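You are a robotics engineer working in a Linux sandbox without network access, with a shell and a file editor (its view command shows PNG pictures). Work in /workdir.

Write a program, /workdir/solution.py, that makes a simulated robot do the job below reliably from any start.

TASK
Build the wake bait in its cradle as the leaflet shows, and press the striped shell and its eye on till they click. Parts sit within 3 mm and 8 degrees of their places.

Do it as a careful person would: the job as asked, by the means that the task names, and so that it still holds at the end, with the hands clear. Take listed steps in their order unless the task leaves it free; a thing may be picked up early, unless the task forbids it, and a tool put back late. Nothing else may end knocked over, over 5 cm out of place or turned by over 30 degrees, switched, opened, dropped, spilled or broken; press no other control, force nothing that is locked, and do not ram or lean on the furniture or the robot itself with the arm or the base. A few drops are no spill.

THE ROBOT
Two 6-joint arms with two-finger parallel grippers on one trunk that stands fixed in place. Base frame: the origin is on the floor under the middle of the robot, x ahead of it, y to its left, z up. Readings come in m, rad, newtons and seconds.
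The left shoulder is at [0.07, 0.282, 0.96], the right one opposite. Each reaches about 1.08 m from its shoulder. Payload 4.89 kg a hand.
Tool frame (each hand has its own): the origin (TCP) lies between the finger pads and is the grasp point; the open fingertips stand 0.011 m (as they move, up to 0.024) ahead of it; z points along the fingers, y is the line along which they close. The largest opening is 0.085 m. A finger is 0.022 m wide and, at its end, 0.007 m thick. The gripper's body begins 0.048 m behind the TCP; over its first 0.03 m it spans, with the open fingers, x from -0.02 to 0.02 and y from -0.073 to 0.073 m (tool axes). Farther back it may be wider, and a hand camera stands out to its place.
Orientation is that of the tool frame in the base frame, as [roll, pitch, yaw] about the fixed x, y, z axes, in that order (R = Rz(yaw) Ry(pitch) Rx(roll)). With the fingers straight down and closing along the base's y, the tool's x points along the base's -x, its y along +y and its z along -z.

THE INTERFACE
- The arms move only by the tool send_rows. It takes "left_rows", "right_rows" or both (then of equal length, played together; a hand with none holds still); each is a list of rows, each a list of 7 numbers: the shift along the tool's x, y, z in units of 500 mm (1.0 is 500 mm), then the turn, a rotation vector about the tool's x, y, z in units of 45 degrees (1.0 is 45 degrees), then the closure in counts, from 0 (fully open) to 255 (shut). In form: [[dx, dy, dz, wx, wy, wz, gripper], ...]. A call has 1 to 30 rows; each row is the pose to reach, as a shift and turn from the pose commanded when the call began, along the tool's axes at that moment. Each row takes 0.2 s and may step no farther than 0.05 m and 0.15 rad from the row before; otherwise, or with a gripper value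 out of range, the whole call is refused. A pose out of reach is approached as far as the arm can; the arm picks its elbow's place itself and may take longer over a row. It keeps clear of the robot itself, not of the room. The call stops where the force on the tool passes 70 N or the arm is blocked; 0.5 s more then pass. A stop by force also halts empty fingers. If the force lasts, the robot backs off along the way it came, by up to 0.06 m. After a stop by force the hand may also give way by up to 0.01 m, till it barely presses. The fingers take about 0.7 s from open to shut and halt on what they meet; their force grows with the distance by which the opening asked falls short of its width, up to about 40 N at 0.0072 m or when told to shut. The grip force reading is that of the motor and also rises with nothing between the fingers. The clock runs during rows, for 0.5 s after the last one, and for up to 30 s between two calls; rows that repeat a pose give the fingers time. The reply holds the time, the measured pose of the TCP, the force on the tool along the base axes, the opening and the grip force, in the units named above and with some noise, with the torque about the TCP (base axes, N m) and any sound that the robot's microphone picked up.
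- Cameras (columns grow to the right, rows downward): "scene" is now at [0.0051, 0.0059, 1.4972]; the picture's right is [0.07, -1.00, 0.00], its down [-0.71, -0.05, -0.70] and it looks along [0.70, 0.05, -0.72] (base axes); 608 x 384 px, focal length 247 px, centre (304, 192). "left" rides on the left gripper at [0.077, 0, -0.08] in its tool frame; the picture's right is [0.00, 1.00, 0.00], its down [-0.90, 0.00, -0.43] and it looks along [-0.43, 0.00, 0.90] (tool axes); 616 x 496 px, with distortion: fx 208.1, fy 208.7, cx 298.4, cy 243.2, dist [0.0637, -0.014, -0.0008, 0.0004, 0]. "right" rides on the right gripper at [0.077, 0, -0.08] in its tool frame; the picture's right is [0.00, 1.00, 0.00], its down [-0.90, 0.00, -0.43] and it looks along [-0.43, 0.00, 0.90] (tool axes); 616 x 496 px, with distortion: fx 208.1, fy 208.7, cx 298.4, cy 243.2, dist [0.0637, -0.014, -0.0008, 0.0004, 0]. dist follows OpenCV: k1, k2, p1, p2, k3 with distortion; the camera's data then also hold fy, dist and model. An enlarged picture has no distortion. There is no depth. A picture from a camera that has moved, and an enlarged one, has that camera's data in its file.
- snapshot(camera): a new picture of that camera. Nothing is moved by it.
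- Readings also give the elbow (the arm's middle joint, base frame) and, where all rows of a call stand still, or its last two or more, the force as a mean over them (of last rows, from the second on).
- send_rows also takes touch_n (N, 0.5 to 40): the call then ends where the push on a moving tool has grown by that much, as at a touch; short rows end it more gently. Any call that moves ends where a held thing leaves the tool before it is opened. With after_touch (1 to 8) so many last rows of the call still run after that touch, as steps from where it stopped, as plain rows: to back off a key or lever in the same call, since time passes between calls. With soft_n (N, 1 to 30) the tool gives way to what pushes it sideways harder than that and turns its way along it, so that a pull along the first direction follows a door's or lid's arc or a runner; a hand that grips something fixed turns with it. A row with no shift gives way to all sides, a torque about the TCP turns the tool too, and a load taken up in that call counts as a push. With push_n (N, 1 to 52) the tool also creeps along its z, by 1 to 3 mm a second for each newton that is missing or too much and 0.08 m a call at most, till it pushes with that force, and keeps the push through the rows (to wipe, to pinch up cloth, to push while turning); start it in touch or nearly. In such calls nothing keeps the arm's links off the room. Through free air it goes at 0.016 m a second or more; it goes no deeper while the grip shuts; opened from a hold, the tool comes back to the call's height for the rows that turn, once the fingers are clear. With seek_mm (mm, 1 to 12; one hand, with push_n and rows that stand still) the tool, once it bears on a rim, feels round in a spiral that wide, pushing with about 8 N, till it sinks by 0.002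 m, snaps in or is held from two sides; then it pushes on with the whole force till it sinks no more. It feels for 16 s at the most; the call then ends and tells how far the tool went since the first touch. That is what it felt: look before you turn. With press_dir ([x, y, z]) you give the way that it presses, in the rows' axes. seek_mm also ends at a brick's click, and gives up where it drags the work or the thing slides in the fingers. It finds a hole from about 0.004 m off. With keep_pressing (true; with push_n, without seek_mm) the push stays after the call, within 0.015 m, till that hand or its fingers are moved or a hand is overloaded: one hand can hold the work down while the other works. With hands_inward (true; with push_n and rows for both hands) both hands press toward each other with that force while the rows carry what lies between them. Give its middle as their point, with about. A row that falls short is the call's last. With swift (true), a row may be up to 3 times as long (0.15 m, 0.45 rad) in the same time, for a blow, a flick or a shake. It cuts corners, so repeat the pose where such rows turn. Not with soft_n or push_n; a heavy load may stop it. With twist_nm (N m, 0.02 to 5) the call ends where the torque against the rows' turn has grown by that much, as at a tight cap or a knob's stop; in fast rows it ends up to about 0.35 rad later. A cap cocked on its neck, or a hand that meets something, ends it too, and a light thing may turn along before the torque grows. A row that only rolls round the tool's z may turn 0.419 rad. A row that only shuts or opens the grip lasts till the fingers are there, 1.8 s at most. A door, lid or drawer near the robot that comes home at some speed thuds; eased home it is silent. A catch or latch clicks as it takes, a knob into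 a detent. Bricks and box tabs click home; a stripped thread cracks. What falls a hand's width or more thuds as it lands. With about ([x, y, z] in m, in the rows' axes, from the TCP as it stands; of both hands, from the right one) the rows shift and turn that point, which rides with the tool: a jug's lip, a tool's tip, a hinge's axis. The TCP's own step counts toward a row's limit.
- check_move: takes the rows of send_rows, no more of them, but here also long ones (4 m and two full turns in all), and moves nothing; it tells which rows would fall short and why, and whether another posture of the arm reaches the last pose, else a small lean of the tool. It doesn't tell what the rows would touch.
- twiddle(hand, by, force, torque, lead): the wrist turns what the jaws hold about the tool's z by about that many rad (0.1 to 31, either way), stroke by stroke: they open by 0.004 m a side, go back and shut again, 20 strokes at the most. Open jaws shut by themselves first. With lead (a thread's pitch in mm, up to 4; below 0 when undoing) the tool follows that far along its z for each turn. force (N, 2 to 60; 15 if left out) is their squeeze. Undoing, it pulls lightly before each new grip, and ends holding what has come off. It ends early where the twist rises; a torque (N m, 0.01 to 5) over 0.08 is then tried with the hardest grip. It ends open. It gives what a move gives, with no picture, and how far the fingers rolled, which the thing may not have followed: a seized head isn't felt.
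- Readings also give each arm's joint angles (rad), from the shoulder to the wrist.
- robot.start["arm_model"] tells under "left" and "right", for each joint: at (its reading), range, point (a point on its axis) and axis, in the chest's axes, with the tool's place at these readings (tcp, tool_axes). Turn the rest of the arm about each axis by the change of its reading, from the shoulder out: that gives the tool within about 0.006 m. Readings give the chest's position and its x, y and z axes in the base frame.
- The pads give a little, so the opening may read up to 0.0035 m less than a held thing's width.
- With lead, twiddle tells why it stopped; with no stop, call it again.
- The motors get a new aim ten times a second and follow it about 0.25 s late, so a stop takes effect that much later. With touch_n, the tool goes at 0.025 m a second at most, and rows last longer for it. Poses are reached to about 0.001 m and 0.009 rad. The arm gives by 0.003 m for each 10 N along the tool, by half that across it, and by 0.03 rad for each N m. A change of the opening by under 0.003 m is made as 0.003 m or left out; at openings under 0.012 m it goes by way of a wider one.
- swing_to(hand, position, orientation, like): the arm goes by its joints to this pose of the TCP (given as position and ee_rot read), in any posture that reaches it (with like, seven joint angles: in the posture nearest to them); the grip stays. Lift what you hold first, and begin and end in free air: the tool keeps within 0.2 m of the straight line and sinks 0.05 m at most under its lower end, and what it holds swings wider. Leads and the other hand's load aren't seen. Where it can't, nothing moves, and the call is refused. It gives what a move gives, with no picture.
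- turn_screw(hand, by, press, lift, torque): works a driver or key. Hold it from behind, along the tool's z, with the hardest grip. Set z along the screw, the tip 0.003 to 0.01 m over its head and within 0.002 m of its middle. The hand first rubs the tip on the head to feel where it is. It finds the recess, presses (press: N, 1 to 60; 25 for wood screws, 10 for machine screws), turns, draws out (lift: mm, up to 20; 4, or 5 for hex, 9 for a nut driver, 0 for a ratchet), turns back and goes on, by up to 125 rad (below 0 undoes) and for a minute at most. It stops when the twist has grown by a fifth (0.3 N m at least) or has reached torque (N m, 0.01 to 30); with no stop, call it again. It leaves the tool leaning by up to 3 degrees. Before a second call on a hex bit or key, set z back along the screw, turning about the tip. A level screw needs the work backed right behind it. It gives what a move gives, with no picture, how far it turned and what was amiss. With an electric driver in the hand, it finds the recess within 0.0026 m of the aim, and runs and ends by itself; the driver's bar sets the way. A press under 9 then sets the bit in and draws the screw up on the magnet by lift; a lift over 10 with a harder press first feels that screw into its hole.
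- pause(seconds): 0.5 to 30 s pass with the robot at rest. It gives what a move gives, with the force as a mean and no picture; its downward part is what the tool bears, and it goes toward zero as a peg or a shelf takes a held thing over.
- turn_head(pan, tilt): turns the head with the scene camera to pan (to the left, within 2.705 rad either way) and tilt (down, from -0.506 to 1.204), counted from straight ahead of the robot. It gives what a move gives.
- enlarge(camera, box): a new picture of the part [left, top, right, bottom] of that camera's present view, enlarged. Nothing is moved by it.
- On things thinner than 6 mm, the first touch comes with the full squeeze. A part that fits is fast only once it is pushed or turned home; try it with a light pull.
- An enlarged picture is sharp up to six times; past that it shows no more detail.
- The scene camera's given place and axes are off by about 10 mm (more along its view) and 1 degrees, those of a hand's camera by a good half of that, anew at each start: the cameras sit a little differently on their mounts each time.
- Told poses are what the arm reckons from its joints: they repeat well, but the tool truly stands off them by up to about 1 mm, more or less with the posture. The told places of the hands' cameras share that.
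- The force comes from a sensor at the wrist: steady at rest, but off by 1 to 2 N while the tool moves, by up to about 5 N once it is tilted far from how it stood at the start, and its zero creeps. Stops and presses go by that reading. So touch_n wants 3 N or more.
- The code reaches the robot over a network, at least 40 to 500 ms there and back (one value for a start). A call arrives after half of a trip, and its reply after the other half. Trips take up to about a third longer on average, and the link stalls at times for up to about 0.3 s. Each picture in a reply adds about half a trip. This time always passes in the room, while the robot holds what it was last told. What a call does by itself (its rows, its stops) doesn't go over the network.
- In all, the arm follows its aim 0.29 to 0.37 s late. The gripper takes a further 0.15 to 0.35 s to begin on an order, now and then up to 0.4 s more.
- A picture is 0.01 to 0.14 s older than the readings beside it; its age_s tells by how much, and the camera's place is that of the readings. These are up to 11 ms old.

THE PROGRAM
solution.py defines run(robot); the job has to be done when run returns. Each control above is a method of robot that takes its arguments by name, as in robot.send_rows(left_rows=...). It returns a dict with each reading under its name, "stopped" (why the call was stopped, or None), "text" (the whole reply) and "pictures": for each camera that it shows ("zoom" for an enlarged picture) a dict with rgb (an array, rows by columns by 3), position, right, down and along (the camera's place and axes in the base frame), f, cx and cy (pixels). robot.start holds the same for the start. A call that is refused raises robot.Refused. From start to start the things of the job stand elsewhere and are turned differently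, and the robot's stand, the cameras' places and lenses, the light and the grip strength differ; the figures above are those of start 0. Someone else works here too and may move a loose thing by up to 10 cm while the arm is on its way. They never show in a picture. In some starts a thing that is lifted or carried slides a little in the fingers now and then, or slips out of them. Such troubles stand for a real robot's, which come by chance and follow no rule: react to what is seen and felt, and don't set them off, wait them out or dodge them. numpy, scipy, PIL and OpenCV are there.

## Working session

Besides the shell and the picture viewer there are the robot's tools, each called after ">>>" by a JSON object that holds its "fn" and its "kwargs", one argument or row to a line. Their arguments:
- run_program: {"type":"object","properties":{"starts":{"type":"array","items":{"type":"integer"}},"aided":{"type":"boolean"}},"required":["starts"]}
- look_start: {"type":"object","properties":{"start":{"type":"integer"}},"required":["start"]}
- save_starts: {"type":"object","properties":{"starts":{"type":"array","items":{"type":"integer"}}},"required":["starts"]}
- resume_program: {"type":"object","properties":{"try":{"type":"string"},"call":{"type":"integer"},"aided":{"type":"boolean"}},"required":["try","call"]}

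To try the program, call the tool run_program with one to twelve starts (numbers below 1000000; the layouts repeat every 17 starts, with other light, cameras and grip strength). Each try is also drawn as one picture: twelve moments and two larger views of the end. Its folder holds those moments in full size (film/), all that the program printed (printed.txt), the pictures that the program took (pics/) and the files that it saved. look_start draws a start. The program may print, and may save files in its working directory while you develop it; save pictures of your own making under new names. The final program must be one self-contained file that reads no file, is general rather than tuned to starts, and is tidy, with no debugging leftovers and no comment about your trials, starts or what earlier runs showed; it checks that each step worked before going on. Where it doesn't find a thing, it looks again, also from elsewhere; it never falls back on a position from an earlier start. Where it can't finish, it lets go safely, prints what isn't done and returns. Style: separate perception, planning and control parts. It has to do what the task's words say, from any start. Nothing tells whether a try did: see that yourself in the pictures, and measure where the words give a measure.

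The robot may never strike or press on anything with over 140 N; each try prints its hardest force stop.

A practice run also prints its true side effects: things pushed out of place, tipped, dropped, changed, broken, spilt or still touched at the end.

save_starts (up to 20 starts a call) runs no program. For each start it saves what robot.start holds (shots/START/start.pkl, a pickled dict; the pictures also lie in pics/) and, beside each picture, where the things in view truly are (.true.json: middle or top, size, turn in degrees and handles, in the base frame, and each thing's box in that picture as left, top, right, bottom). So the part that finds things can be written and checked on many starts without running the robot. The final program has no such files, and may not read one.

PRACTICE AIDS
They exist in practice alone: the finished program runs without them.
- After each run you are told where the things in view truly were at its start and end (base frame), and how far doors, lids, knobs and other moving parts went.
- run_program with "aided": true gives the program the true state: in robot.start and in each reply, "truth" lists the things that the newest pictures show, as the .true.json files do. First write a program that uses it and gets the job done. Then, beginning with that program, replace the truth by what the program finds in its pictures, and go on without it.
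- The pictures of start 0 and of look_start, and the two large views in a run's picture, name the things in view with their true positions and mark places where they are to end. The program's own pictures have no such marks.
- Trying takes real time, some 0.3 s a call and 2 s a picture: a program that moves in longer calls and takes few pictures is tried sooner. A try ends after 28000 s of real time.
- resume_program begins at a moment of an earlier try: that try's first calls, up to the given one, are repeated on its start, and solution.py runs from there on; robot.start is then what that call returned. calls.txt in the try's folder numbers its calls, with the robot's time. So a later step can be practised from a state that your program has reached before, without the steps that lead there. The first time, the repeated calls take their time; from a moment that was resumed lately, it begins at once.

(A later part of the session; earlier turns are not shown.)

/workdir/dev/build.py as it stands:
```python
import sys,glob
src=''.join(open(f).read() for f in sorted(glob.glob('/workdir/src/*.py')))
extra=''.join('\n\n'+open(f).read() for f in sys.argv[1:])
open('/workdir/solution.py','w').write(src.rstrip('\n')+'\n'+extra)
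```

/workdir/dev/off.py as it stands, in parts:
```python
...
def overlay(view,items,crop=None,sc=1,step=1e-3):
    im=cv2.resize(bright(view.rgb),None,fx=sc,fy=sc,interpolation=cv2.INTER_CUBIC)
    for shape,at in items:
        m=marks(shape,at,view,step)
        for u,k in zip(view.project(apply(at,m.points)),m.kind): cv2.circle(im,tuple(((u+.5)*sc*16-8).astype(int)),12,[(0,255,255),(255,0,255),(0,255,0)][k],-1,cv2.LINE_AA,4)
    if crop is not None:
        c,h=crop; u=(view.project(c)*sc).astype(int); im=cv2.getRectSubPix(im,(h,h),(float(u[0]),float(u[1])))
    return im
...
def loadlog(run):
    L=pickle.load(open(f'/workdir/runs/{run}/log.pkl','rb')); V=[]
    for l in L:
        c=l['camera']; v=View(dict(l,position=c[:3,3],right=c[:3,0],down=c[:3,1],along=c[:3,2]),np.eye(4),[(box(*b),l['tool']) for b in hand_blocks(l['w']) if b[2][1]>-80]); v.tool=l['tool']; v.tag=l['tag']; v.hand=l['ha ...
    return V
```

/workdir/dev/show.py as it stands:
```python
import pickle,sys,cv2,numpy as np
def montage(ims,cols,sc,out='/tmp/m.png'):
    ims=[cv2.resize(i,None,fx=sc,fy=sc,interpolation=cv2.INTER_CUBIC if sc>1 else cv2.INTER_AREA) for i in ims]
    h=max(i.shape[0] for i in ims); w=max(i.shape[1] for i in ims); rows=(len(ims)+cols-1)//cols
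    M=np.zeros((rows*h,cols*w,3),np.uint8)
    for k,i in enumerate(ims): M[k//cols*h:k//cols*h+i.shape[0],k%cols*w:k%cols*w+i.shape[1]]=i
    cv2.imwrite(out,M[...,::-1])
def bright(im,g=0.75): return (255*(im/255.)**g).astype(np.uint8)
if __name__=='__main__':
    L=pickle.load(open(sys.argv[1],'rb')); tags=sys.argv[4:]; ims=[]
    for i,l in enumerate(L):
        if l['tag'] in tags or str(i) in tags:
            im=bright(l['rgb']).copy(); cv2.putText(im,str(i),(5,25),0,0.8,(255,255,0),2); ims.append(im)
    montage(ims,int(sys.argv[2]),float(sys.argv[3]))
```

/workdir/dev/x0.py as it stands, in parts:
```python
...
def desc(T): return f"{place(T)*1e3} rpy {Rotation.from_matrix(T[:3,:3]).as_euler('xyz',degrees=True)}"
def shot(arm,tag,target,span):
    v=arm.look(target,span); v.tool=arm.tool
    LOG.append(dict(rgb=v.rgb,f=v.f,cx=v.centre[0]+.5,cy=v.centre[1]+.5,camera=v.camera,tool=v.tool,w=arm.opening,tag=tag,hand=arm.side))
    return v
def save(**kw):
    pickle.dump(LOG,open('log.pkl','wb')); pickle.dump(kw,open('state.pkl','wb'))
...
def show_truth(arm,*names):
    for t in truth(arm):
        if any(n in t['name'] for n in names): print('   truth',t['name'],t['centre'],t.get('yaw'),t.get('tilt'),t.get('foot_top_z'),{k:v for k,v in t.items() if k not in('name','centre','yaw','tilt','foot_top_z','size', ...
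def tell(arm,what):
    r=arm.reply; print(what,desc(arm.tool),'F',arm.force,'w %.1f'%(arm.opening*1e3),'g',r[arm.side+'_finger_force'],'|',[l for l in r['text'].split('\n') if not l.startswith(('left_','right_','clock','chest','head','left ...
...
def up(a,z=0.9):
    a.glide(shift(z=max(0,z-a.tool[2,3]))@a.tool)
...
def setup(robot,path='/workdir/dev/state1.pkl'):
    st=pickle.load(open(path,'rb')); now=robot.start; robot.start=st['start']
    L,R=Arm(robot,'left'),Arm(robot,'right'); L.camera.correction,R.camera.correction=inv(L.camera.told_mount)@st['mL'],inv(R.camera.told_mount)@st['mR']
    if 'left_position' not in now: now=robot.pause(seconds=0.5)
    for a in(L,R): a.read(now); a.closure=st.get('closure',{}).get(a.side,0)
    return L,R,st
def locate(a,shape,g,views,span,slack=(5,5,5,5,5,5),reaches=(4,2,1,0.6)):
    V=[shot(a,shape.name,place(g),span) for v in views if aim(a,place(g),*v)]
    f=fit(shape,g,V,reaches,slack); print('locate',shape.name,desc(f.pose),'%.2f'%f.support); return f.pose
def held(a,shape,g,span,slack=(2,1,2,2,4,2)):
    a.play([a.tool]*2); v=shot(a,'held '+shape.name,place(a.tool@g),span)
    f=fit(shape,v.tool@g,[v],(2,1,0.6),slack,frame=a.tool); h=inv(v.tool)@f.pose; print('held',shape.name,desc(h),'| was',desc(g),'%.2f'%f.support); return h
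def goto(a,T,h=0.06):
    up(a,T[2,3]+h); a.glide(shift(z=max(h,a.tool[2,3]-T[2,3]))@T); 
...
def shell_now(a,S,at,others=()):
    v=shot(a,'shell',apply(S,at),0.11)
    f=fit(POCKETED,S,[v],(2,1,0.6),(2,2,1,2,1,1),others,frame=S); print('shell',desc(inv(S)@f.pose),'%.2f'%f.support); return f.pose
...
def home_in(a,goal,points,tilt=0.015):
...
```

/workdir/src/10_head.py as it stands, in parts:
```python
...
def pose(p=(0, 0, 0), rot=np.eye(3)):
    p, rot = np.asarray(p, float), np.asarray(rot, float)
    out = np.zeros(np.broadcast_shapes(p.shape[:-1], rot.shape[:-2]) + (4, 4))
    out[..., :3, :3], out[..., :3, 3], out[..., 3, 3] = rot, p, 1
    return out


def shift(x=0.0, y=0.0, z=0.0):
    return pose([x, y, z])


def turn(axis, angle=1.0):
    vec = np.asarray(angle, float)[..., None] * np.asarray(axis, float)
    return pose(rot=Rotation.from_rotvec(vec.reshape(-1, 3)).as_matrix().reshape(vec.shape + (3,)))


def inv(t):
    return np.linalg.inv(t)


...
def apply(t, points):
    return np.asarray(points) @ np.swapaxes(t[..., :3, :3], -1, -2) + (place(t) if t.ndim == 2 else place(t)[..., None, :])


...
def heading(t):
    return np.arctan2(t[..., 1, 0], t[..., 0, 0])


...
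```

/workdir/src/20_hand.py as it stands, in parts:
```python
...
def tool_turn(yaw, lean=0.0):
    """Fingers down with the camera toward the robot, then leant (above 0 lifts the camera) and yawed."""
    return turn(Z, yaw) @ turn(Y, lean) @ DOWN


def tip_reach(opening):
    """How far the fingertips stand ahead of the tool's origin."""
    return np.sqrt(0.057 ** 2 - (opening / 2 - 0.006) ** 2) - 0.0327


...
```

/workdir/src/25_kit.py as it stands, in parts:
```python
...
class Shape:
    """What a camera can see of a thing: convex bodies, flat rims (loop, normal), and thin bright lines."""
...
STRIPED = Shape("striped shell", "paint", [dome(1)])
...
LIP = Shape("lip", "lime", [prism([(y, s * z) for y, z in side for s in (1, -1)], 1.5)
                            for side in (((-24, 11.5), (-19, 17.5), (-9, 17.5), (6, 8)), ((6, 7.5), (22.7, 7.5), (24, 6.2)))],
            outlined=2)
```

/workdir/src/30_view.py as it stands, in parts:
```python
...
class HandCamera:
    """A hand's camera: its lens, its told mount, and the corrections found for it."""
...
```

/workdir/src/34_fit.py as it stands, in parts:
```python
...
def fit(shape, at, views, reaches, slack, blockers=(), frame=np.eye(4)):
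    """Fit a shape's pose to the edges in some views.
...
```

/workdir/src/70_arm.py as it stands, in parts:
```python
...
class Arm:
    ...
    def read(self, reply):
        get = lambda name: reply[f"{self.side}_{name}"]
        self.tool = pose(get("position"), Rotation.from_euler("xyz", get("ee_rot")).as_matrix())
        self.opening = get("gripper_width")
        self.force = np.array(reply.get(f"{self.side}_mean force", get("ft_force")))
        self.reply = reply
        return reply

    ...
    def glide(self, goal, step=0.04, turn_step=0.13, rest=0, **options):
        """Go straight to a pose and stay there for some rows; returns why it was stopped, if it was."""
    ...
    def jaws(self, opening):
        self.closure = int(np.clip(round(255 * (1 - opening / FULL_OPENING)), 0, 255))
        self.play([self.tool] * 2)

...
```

View /tmp/m.png

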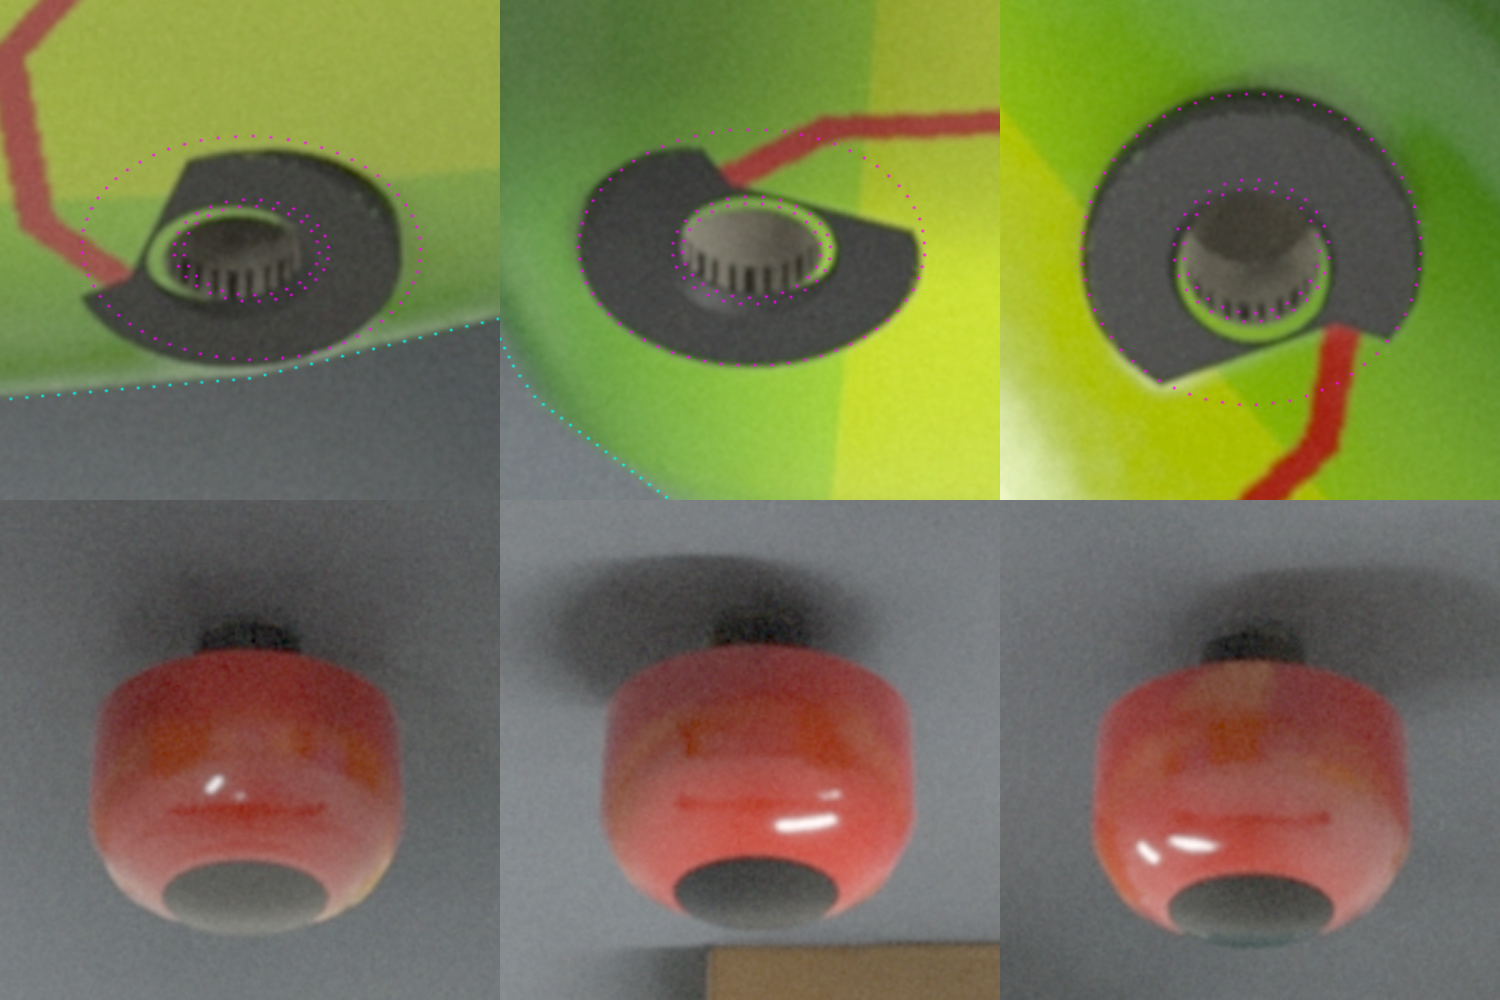

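```bash
cd /workdir && cat > dev/x9.py <<'E'
def run(robot):
    L,R,st=setup(robot,'/workdir/runs/015_start1/state.pkl'); S=st['S']; a=R; a.closure=255
    h=pose([9.6e-3,.18e-3,28.45e-3],Rotation.from_euler('xyz',[179.4,-.11,90.02],degrees=True).as_matrix())
    h=held(a,LIP,h,0.08,(2,1,2,1,3,1)); S=shell_now(a,S,np.array([-0.05,0,0]))
    G=pose(apply(S,[-0.063,-0.015,0]))@turn(Z,heading(S))@shift(y=-0.0165); T=G@inv(h); pts=apply(h,np.array([[0,0.008,-0.0075],[0,0.024,-0.0075]]))
    a.glide(shift(z=0.009)@T,step=0.005); home_in(a,shift(z=0.009)@T,pts); f0=a.force
    a.glide(shift(z=-0.009)@a.tool,step=0.001,touch_n=4); tell(a,'touch'); print(desc(inv(G)@a.tool@h),a.force-f0)
    a.jaws(0.012); up(a,0.87); show_truth(a,'lip','pocketed'); a.jaws(0.085)
    P=locate(a,LIP,G,[(0.17,-1.57,-0.4,0.1),(0.18,0,-0.1,-0.1)],0.08,(3,3,3,10,3,3),(3,1.5,0.8,0.5)); print('lip in shell',desc(inv(S)@P))
    P=locate(a,STRIPED,st['P'],[(0.2,0,-0.1,-0.3),(0.2,0,-0.55,0.2)],0.22,(5,5,2,1,1,3))
    T=pose(apply(P,[-0.01,0,0])*[1,1,0]+[0,0,0.7485+0.001+tip_reach(0.053)])@tool_turn(heading(P))
    a.jaws(0.066); goto(a,T); a.glide(T,step=0.01,rest=2); tell(a,'at grasp'); a.jaws(0.043); tell(a,'shut')
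    h=inv(a.tool)@P; a.glide(shift(z=0.06)@a.tool,step=0.01); tell(a,'lifted'); h=held(a,STRIPED,h,0.14)
    T=S@inv(h); goto(a,T,0.05); a.glide(shift(z=0.025)@T,rest=2); h=held(a,STRIPED,h,0.14); shot(a,'over',apply(S,[-0.06,0,0]),0.12)
    S=shell_now(a,S,np.array([-0.07,0,0]),[(STRIPED.solids[0],a.tool@h)])
    st['S']=S; st['h']=h; st['closure']={x.side:x.closure for x in(L,R)}; save(**st)
E
python3 dev/build.py dev/x0.py dev/x9.py
```

```text
(no output)
```

>>> {"fn": "resume_program", "kwargs": {
  "try": "015_start1",
  "call": 417,
  "aided": true
}}

```text
start 1: the program ran to its end; ended at 674 s after 38 calls; force stops 0; side effects: wb upper is still touched; picture: runs/017_start1/film.png
truly, at the start (base frame, m): lure cradle middle [0.736, 0.025, 0.764], turned -90.0 degrees; pocketed lure shell middle [0.891, 0.155, 0.758], turned -88.0 degrees; ballast slug middle [0.682, 0.314, 0.749], turned 82.0 degrees; rattle ball middle [0.671, 0.205, 0.767], turned -90.0 degrees; ballast slug middle [0.645, -0.021, 0.758], turned 158.0 degrees; rattle ball middle [0.721, 0.205, 0.767], turned -90.0 degrees; ballast slug middle [0.669, 0.239, 0.758], turned -146.0 degrees; rattle ball middle [0.771, 0.205, 0.767], turned -90.0 degrees; hook hanger middle [0.885, -0.222, 0.758], turned 86.0 degrees; hook hanger middle [0.819, -0.038, 0.758], turned 95.0 degrees; hook hanger middle [0.832, 0.052, 0.758], turned 130.0 degrees; hook hanger middle [0.635, -0.213, 0.758], turned 25.0 degrees; diving lip middle [0.73, -0.22, 0.768], turned -90.0 degrees; striped lure shell middle [0.891, -0.085, 0.758], turned -92.0 degrees; lure eye middle [0.778, -0.183, 0.756], turned 37.0 degrees; teal t-shirt middle [0.776, 0.464, 0.779], its own corners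 (two of the hem, then the upper outer ends) [[0.771, 0.383, 0.746], [0.753, 0.459, 0.745], [0.874, 0.48, 0.745], [0.703, 0.403, 0.747]], the middle of its top edge [0.829, 0.555, 0.746], 17% lying open
truly, at the end (base frame, m): lure cradle middle [0.736, 0.025, 0.764], turned -90.0 degrees; pocketed lure shell middle [0.736, 0.025, 0.774], turned -89.0 degrees; ballast slug middle [0.728, -0.001, 0.782], turned 80.0 degrees; ballast slug middle [0.728, 0.022, 0.782], turned -146.0 degrees; hook hanger middle [0.721, -0.027, 0.782], turned -179.0 degrees; hook hanger middle [0.715, 0.07, 0.782], turned -177.0 degrees; hook hanger middle [0.734, 0.115, 0.782], turned 92.0 degrees; hook hanger middle [0.737, -0.065, 0.782], turned -90.0 degrees; diving lip middle [0.703, 0.088, 0.782], turned -89.0 degrees; striped lure shell middle [0.736, 0.025, 0.817], turned -89.0 degrees; lure eye middle [0.778, -0.183, 0.756], turned 37.0 degrees; wake bait kit board middle [0.796, 0.025, 0.752], turned -90.0 degrees; wake bait leaflet middle [1.143, 0.068, 0.873], turned -84.0 degrees; shallow basket middle [0.786, 0.455, 0.78], turned 0.0 degrees; teal t-shirt middle [0.776, 0.464, 0.779], its own corners (two of the hem, then the upper outer ends) [[0.771, 0.383, 0.746], [0.753, 0.459, 0.745], [0.874, 0.48, 0.745], [0.703, 0.403, 0.747]], the middle of its top edge [0.829, 0.555, 0.746], 17% lying open; folded teal t-shirt middle [0.782, -0.402, 0.792], turned -90.0 degrees
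held lip [10.45 -0.87 28.3 ] rpy [179.64  -0.12  90.1 ] | was [ 9.6   0.18 28.45] rpy [179.4   -0.11  90.02] 0.92
shell [ 0.08 -0.33  0.1 ] rpy [ 0.09  0.02 -0.02] 0.83
   home 3 [-0.47  0.04  0.13 -0.46 -0.12  0.28] [-0.08 -0.55 -0.56]
touch [692.8  87.  810.2] rpy [179.79  -0.92   0.29] F [ 1.3 -0.1  0.1] w 3.2 g 35.5 | ["stopped in row 10 (right hand): the force on the tool changed by as much as was asked; the commanded pose now lies on the row's line, as far along as the tool got"] []
[-0.13 -0.44  1.15] rpy [ 0.55 -0.08 -0.56] [0.2 0.1 0.4]
   truth pocketed lure shell [0.736, 0.025, 0.774] -89.0 2 [0.764, 0.783] {}
   truth diving lip [0.703, 0.088, 0.782] -89.0 1 [0.765, 0.8] {}
locate lip [703.64  87.48 781.02] rpy [ -0.86  -0.52 -89.57] 0.85
lip in shell [-62.79 -31.99   0.37] rpy [-1.77 -0.57 -0.31]
locate striped shell [891.89 -84.77 747.3 ] rpy [ -0.13  -0.02 -92.42] 0.64
at grasp [891.9 -74.5 770.1] rpy [179.79   0.17  87.89] F [ 0.67 -0.14 -0.3 ] w 66.4 g 0.0 | [] []
shut [891.9 -74.5 770.2] rpy [179.74   0.17  87.89] F [ 0.56 -0.13 -0.12] w 52.0 g 40.2 | [] []
lifted [892.7 -74.6 829.5] rpy [179.79   0.17  87.89] F [ 0.6 -0.2 -1.5] w 52.0 g 39.6 | [] []
held striped shell [-9.49  0.41 22.81] rpy [ 179.75    0.58 -179.73] | was [-10.2    0.26  22.93] rpy [ 179.61   -0.15 -179.69] 0.47
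held striped shell [-8.98  0.61 23.1 ] rpy [ 179.88    0.71 -179.81] | was [-9.49  0.41 22.81] rpy [ 179.75    0.58 -179.73] 0.43
shell [ 0. -0.  0.] rpy [-0.  0.  0.] 0.00
```

```bash
cd /workdir && tail -1 runs/017_start1/calls.txt; python3 dev/show.py runs/017_start1/log.pkl 3 0.9 2 3 6 7 8 9
```

```text
455 674.0 s enlarge
```

View /tmp/m.png

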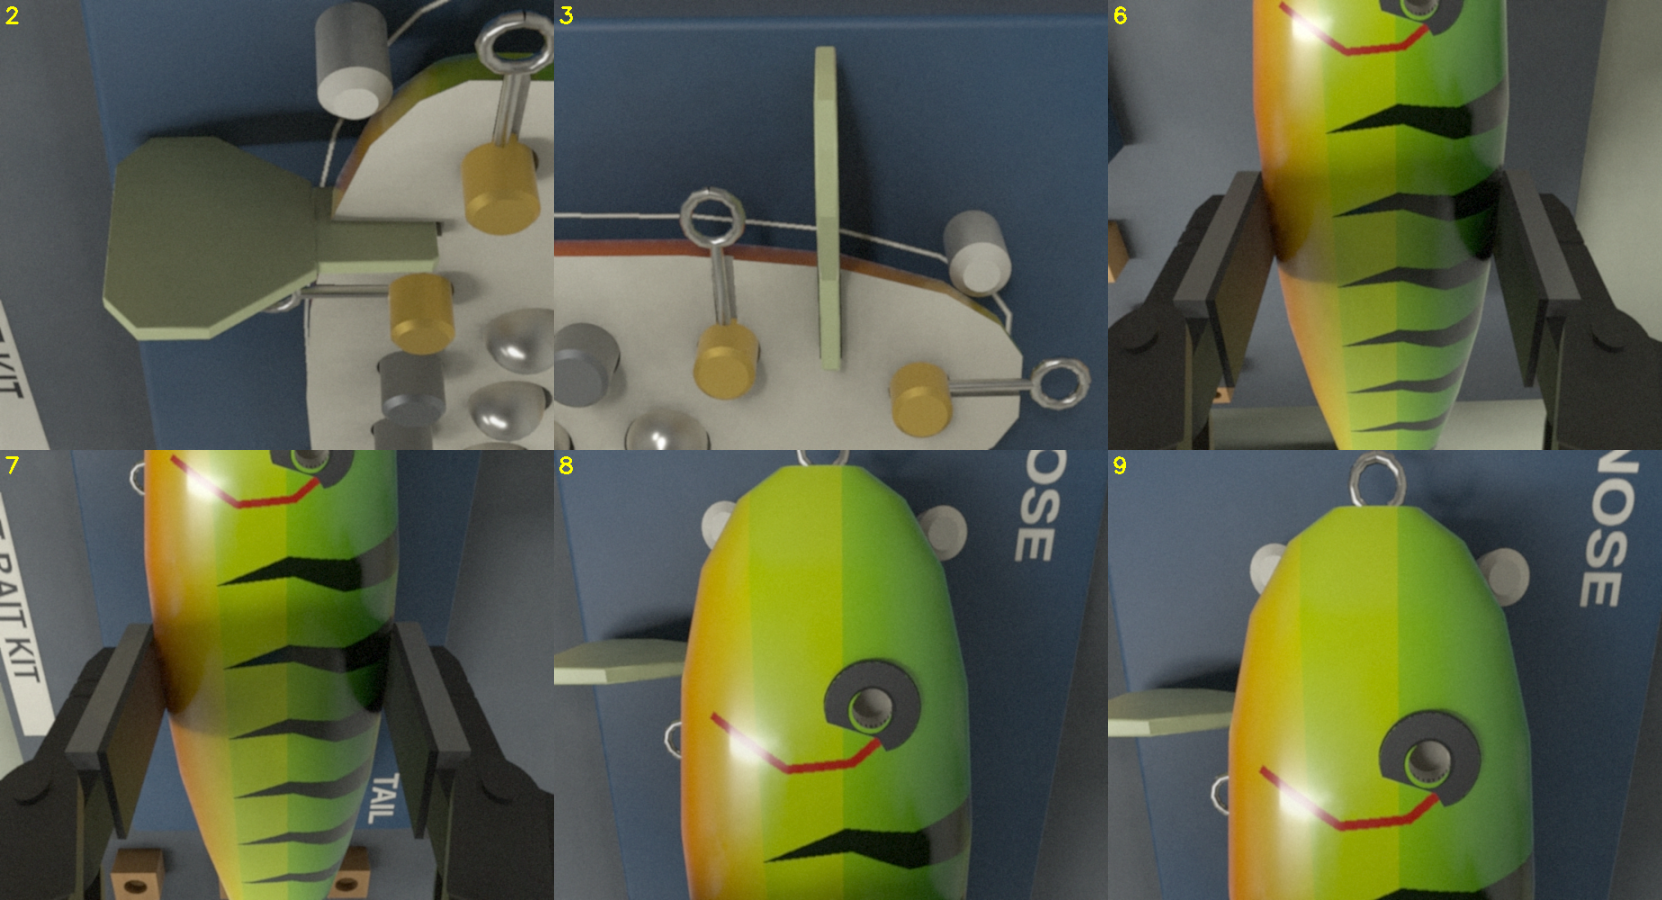

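```bash
cd /workdir && python3 - <<'E'
exec(open('/workdir/dev/off.py').read())
V=loadlog('017_start1'); st=pickle.load(open('/workdir/runs/017_start1/state.pkl','rb'))
d=st['start']; c=np.array(d['chest position']); h='right'
tm=HandCamera(d['pictures'][h],pose(d['arm_model'][h]['tcp']+c,np.transpose(d['arm_model'][h]['tool_axes']))).told_mount
print(desc(tm),desc(st['mR'])); corr=inv(tm)@st['mR']
for v in V: print(v.tag,desc(inv(v.tool)@v.camera@inv(corr)))
ST=Shape('s',None,STRIPED.solids)
for i in (6,7,8,9):
    v=V[i]; f=fit(ST,v.tool@st['h'],[v],(2,1,.6,.4),(2,2,2,2,4,2),frame=v.tool); print(desc(inv(v.tool)@f.pose),f.support)
montage([overlay(V[i],[(ST,f.pose)],sc=1.4) for i in (7,8)],2,1)
E
```

```text
[ 76.529   0.582 -79.878] rpy [-25.463  -0.017  89.948] [ 75.55    3.847 -70.008] rpy [-25.413  -0.063  90.387]
held lip [ 77.668  -0.398 -80.21 ] rpy [-25.563  -0.015  90.003]
shell [ 77.768  -0.396 -80.207] rpy [-25.562  -0.015  90.003]
lip [ 77.521   0.917 -80.109] rpy [-25.459   0.037  89.898]
lip [ 75.97    0.754 -79.867] rpy [-25.406  -0.043  90.   ]
striped shell [ 76.171   0.673 -79.921] rpy [-25.533  -0.051  89.87 ]
striped shell [ 76.627   0.819 -79.351] rpy [-25.452  -0.002  89.925]
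held striped shell [ 77.525   0.627 -80.131] rpy [-25.545   0.001  89.961]
held striped shell [ 77.365   0.766 -80.126] rpy [-25.446  -0.03   89.915]
over [ 77.465   0.768 -80.125] rpy [-25.446  -0.03   89.915]
shell [ 77.465   0.768 -80.125] rpy [-25.446  -0.03   89.915]
[-9.367  0.348 22.565] rpy [ 179.816    0.389 -179.761] 0.9056276162113128
[-9.514  0.489 22.712] rpy [ 179.778    0.175 -179.813] 0.9618853502474178
[-9.849  0.482 22.757] rpy [ 179.629   -0.05  -179.795] 0.9807692307692307
[-9.841  0.443 22.597] rpy [ 179.815    0.095 -179.766] 0.9888888888888889
```

View /tmp/m.png

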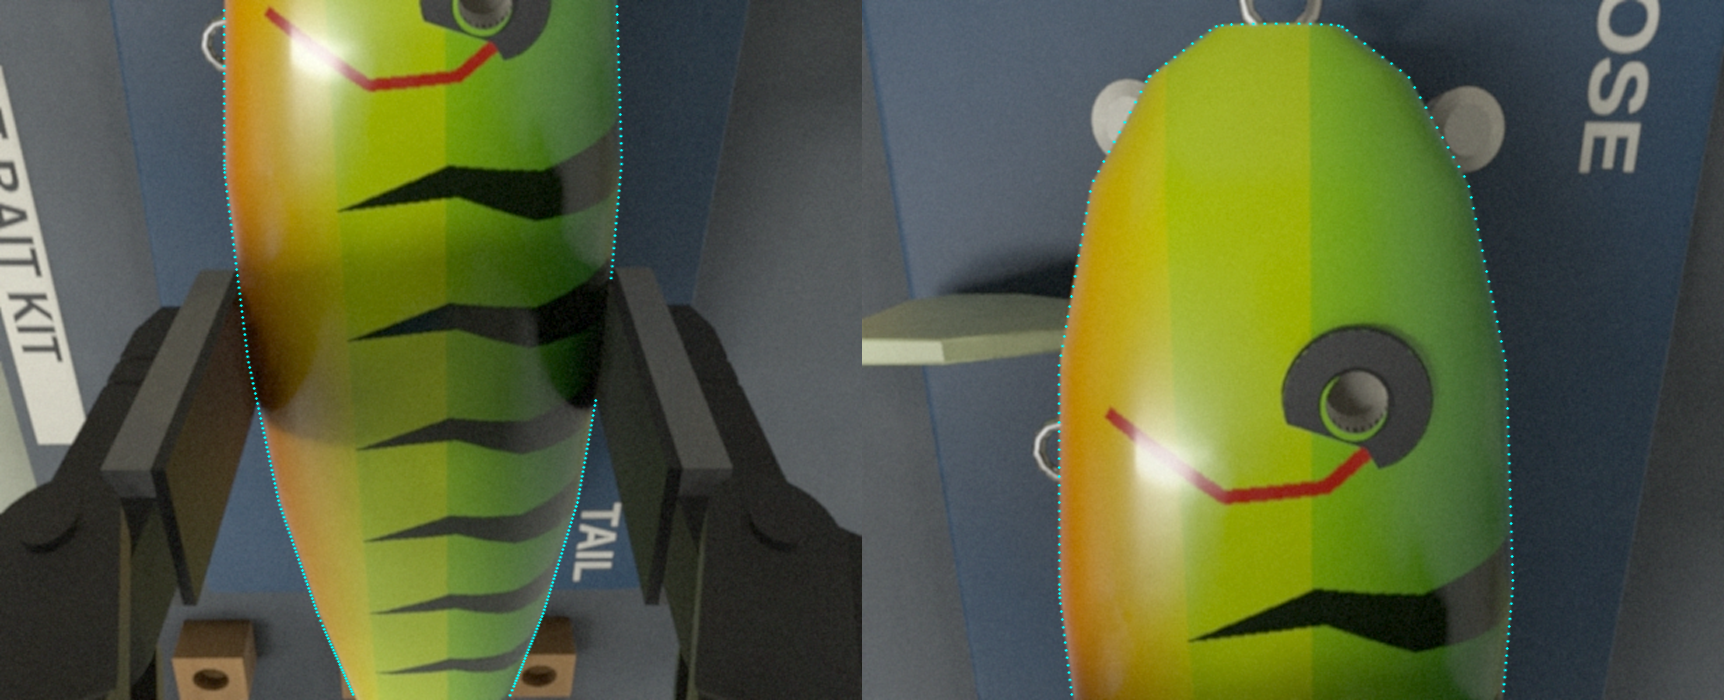

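```bash
cd /workdir; ls; wc -l src/* dev/*; cat src/10_head.py src/15_solid.py src/20_hand.py src/25_kit.py
```

```text
dev
pics
runs
shots
solution.py
src
start0
    110 src/10_head.py
     33 src/15_solid.py
     33 src/20_hand.py
     63 src/25_kit.py
     71 src/30_view.py
     40 src/32_maps.py
    149 src/34_fit.py
     60 src/50_kin.py
     49 src/70_arm.py
     31 dev/base0.py
     80 dev/base1.py
      4 dev/build.py
     31 dev/c1.py
     14 dev/e1.py
     28 dev/e2.py
     19 dev/e3.py
     44 dev/meas.py
      7 dev/mont.py
     23 dev/off.py
     14 dev/show.py
   7443 dev/state1.pkl
     12 dev/truths.py
     96 dev/x0.py
     23 dev/x1.py
     18 dev/x2.py
      6 dev/x3.py
     15 dev/x4.py
     24 dev/x5.py
     12 dev/x6.py
     18 dev/x7.py
     13 dev/x8.py
     16 dev/x9.py
   8599 total
"""Build the wake bait in its cradle, in the order of the leaflet.

The file has five parts: geometry and the kit's measures, perception, planning, control, and the job.
Lengths are in metres; a pose is a 4x4 matrix in the base frame unless its name says otherwise.
"""
import itertools
from dataclasses import dataclass

import cv2
import numpy as np
from scipy import ndimage
from scipy.optimize import least_squares
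from scipy.spatial import ConvexHull
from scipy.spatial.transform import Rotation

# ======================================================================================
# Geometry
# ======================================================================================

MM = 1e-3
X, Y, Z = np.eye(3)


class Trouble(Exception):
    """A step did not work."""


def unit(v):
    v = np.asarray(v, float)
    return v / np.maximum(np.linalg.norm(v, axis=-1, keepdims=True), 1e-12)


def pose(p=(0, 0, 0), rot=np.eye(3)):
    p, rot = np.asarray(p, float), np.asarray(rot, float)
    out = np.zeros(np.broadcast_shapes(p.shape[:-1], rot.shape[:-2]) + (4, 4))
    out[..., :3, :3], out[..., :3, 3], out[..., 3, 3] = rot, p, 1
    return out


def shift(x=0.0, y=0.0, z=0.0):
    return pose([x, y, z])


def turn(axis, angle=1.0):
    vec = np.asarray(angle, float)[..., None] * np.asarray(axis, float)
    return pose(rot=Rotation.from_rotvec(vec.reshape(-1, 3)).as_matrix().reshape(vec.shape + (3,)))


def inv(t):
    return np.linalg.inv(t)


def place(t):
    return t[..., :3, 3]


def apply(t, points):
    return np.asarray(points) @ np.swapaxes(t[..., :3, :3], -1, -2) + (place(t) if t.ndim == 2 else place(t)[..., None, :])


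def rotvec(t):
    return Rotation.from_matrix(t[..., :3, :3]).as_rotvec()


def heading(t):
    return np.arctan2(t[..., 1, 0], t[..., 0, 0])


def angle_between(a, b):
    return np.arccos(np.clip((unit(a) * unit(b)).sum(-1), -1, 1))


def swing(a, b):
    """The least turn that takes direction a to direction b."""
    return turn(unit(np.cross(a, b)), angle_between(a, b))


def nudged(t, step):
    """The pose shifted by step[:3] and turned about its own origin by step[3:], along the outer axes."""
    return pose(place(t) + step[:3], (turn(step[3:]) @ t)[:3, :3])


def wrap(angle):
    return (angle + np.pi) % (2 * np.pi) - np.pi


def circle(radius, centre=(0, 0, 0), n=40):
    a = np.arange(n) * 2 * np.pi / n
    return np.c_[radius * np.cos(a), radius * np.sin(a), 0 * a] + centre


def lathe(profile, n=40):
    return np.vstack([circle(r * MM, (0, 0, z * MM), n) for r, z in profile])


def corners(xs, ys, zs):
    return np.array(list(itertools.product(xs, ys, zs)), float)


def trace(loop, step):
    """Evenly spaced points along a closed polygon, with their directions."""
    sides = np.roll(loop, -1, 0) - loop
    ends = np.cumsum(np.linalg.norm(sides, axis=1))
    count = max(8, int(ends[-1] / step))
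    s = (np.arange(count) + 0.5) * ends[-1] / count
    i = np.searchsorted(ends, s)
    along = unit(sides[i])
    return loop[i] + sides[i] - along * (ends[i] - s)[:, None], along


class Solid:
    """A convex body, given by its corner points."""

    def __init__(self, points):
        hull = ConvexHull(points)
        self.points = points[hull.vertices]
        self.planes = np.unique(hull.equations.round(6), axis=0)
        self.middle = self.points.mean(0)

    def silhouette(self, viewpoint):
        """The corner points on its outline, anticlockwise as seen from the viewpoint."""
        back = unit(viewpoint - self.middle)
        u = unit(np.cross(back, np.eye(3)[np.argmin(abs(back))]))
        rays = viewpoint - self.points
        flat = np.c_[rays @ u, rays @ np.cross(back, u)] / (rays @ back)[:, None]
        return self.points[cv2.convexHull(flat.astype(np.float32) * 1000, returnPoints=False)[:, 0]]

    def hides(self, points, viewpoint, margin=0.0):
        """Which points have this body, grown by the margin, between them and the viewpoint."""
        normals = self.planes[:, :3]
        start = points @ normals.T + self.planes[:, 3] - margin
        rate = (viewpoint - points) @ normals.T
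        crossing = -start / np.where(abs(rate) < 1e-12, 1e-12, rate)
        enter = np.where(rate < 0, crossing, 0).max(1).clip(0)
        leave = np.where(rate >= 0, crossing, 1).min(1)
        return enter < leave


def box(xs, ys, zs):
    """A block from its bounds in millimetres."""
    return Solid(corners(xs, ys, zs) * MM)


# ======================================================================================
# Measures of the hand
# ======================================================================================

FULL_OPENING = 85 * MM
DOWN = pose(rot=np.diag([-1.0, 1.0, -1.0]))


def tool_turn(yaw, lean=0.0):
    """Fingers down with the camera toward the robot, then leant (above 0 lifts the camera) and yawed."""
    return turn(Z, yaw) @ turn(Y, lean) @ DOWN


def tip_reach(opening):
    """How far the fingertips stand ahead of the tool's origin."""
    return np.sqrt(0.057 ** 2 - (opening / 2 - 0.006) ** 2) - 0.0327


def hand_blocks(opening, swept_to=None):
    """Bounds in millimetres of the blocks that enclose the hand; the pads may sweep to a smaller opening."""
    gap, tip = opening / 2 / MM, tip_reach(opening) / MM
    inner = gap if swept_to is None else swept_to / 2 / MM
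    far = max(tip, tip_reach(2 * inner * MM) / MM)
    blocks = [((-20, 20), (-62, 62), (-100, -46)), ((-56, 38), (-38, 38), (-125, -82)),
              ((-40, 40), (-40, 40), (-190, -125)), ((60, 100), (-20, 20), (-120, -80))]
    for s in (1, -1):
        blocks += [((-11, 11), (s * inner, s * (gap + 7.5)), (tip - 38, far)),
                   ((-7, 7), (s * (gap + 7), s * (gap + 13.5)), (tip - 38, tip - 6)),
                   ((-15, 15), (s * gap, s * (gap + 31)), (tip - 56, tip - 39)),
                   ((-20, 20), (s * gap, s * min(73, gap + 48)), (-80, tip - 56))]
    return blocks


# ======================================================================================
# Measures of the kit
# ======================================================================================

@dataclass(eq=False)
class Shape:
    """What a camera can see of a thing: convex bodies, flat rims (loop, normal), and thin bright lines."""
    name: str
    tint: str
    solids: list
    rims: tuple = ()
    lines: tuple = ()
    outlined: int = 1      # how many of the solids show their silhouette


def prism(profile, half_thickness):
    return Solid(np.array([(x, y, z) for y, z in profile for x in (-half_thickness, half_thickness)]) * MM)


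def plug(radius):
    """Body and end faces of a chamfered cylinder 18 mm long."""
    body = Solid(lathe([(radius - 1, -9), (radius, -8), (radius, 8), (radius - 1, 9)]))
    return body, [(circle((radius - 1) * MM, s * 9 * MM * Z), s * Z) for s in (1, -1)]


def dome(side):
    """A shell's outer body, above (1) or below (-1) its flat face."""
    a = np.linspace(0, np.pi, 17)
    across, up = np.sign(np.cos(a)) * abs(np.cos(a)) ** 0.6, np.sin(a).clip(0) ** 0.6
    return Solid(np.vstack([np.c_[0 * a + x, w * across, side * h * up] for x, w, h in STATIONS]))


# A shell's frame lies in its flat face, x toward the tail, y toward the back. Stations: x, half width, height.
STATIONS = MM * np.array([(-95, 6, 5), (-91, 12, 9), (-82, 18, 12.5), (-65, 23, 15.5), (-40, 26, 17.3),
                          (-10, 26.5, 17.5), (20, 25, 16.8), (50, 21, 15), (75, 16.5, 12.5), (95, 12, 10)])
OUTLINE = np.vstack([STATIONS * [1, -1, 0], STATIONS[::-1] * [1, 1, 0]])
SHELL_DEPTH = STATIONS[:, 2].max()
HANGER_SEATS = [shift(x * MM, y * MM) @ turn(Z, np.radians(wire))
                for x, y, wire in ((-78, 0, 180), (-46, -8.5, -90), (52, -4, -90), (78, 0, 0))]
SLUG_SEATS = [shift(x * MM, -8.5 * MM) for x in (-22, 2, 26)]
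BALL_SEATS = [shift(x * MM, 10.5 * MM) for x in (-34, -10, 14)]
LIP_SEAT = shift(-63 * MM, -31 * MM)
POCKETS = [circle(r * MM, place(seat)) for seats, r in ((HANGER_SEATS, 5.27), (SLUG_SEATS, 5.77), (BALL_SEATS, 7.56))
           for seat in seats]
PEGS = MM * np.array([(-87.5, 21.7, 0), (-87.5, -21.7, 0), (68, 23.2, 0), (68, -23.2, 0), (101, 0, 0)])
PLATE_HEIGHT, BOARD_HEIGHT = 16 * MM, 8.5 * MM

POCKETED = Shape("pocketed shell", "white", [dome(-1)], [(loop, Z) for loop in (OUTLINE, *POCKETS)], outlined=0)
STRIPED = Shape("striped shell", "paint", [dome(1)])
CRADLE = Shape("cradle", "blue", [box((-120, 120), (-60, 60), (-16, 0))]
               + [Solid(lathe([(5, 0), (5, 13), (3, 15)], 16) + peg) for peg in PEGS], lines=(OUTLINE,), outlined=0)
SLUG = Shape("slug", "grey", [plug(5.5)[0]], plug(5.5)[1])
BARREL = Shape("hanger", "brass", [plug(5)[0]], plug(5)[1])
WIRE = (np.array([(5.5, 0, 0), (19.5, 0, 0)]) * MM, circle(4.1 * MM, 24 * MM * X))
HANGER = Shape("hanger", "brass", BARREL.solids, BARREL.rims, WIRE)
BALL = Shape("ball", "grey", [Solid(lathe([(7 * np.sin(a), 7 * np.cos(a)) for a in np.linspace(0.1, np.pi - 0.1, 19)], 32))])
EYE = Shape("eye", "red", [Solid(lathe([(7, -2.5), (7, 3), (6, 5), (3.7, 6.5)])), Solid(lathe([(2.4, -6.5), (2.4, -2.5)], 20))],
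            [(circle(3.7 * MM, 6.5 * MM * Z), Z), (circle(2.4 * MM, -6.5 * MM * Z), -Z)], outlined=2)
LIP = Shape("lip", "lime", [prism([(y, s * z) for y, z in side for s in (1, -1)], 1.5)
                            for side in (((-24, 11.5), (-19, 17.5), (-9, 17.5), (6, 8)), ((6, 7.5), (22.7, 7.5), (24, 6.2)))],
            outlined=2)
```

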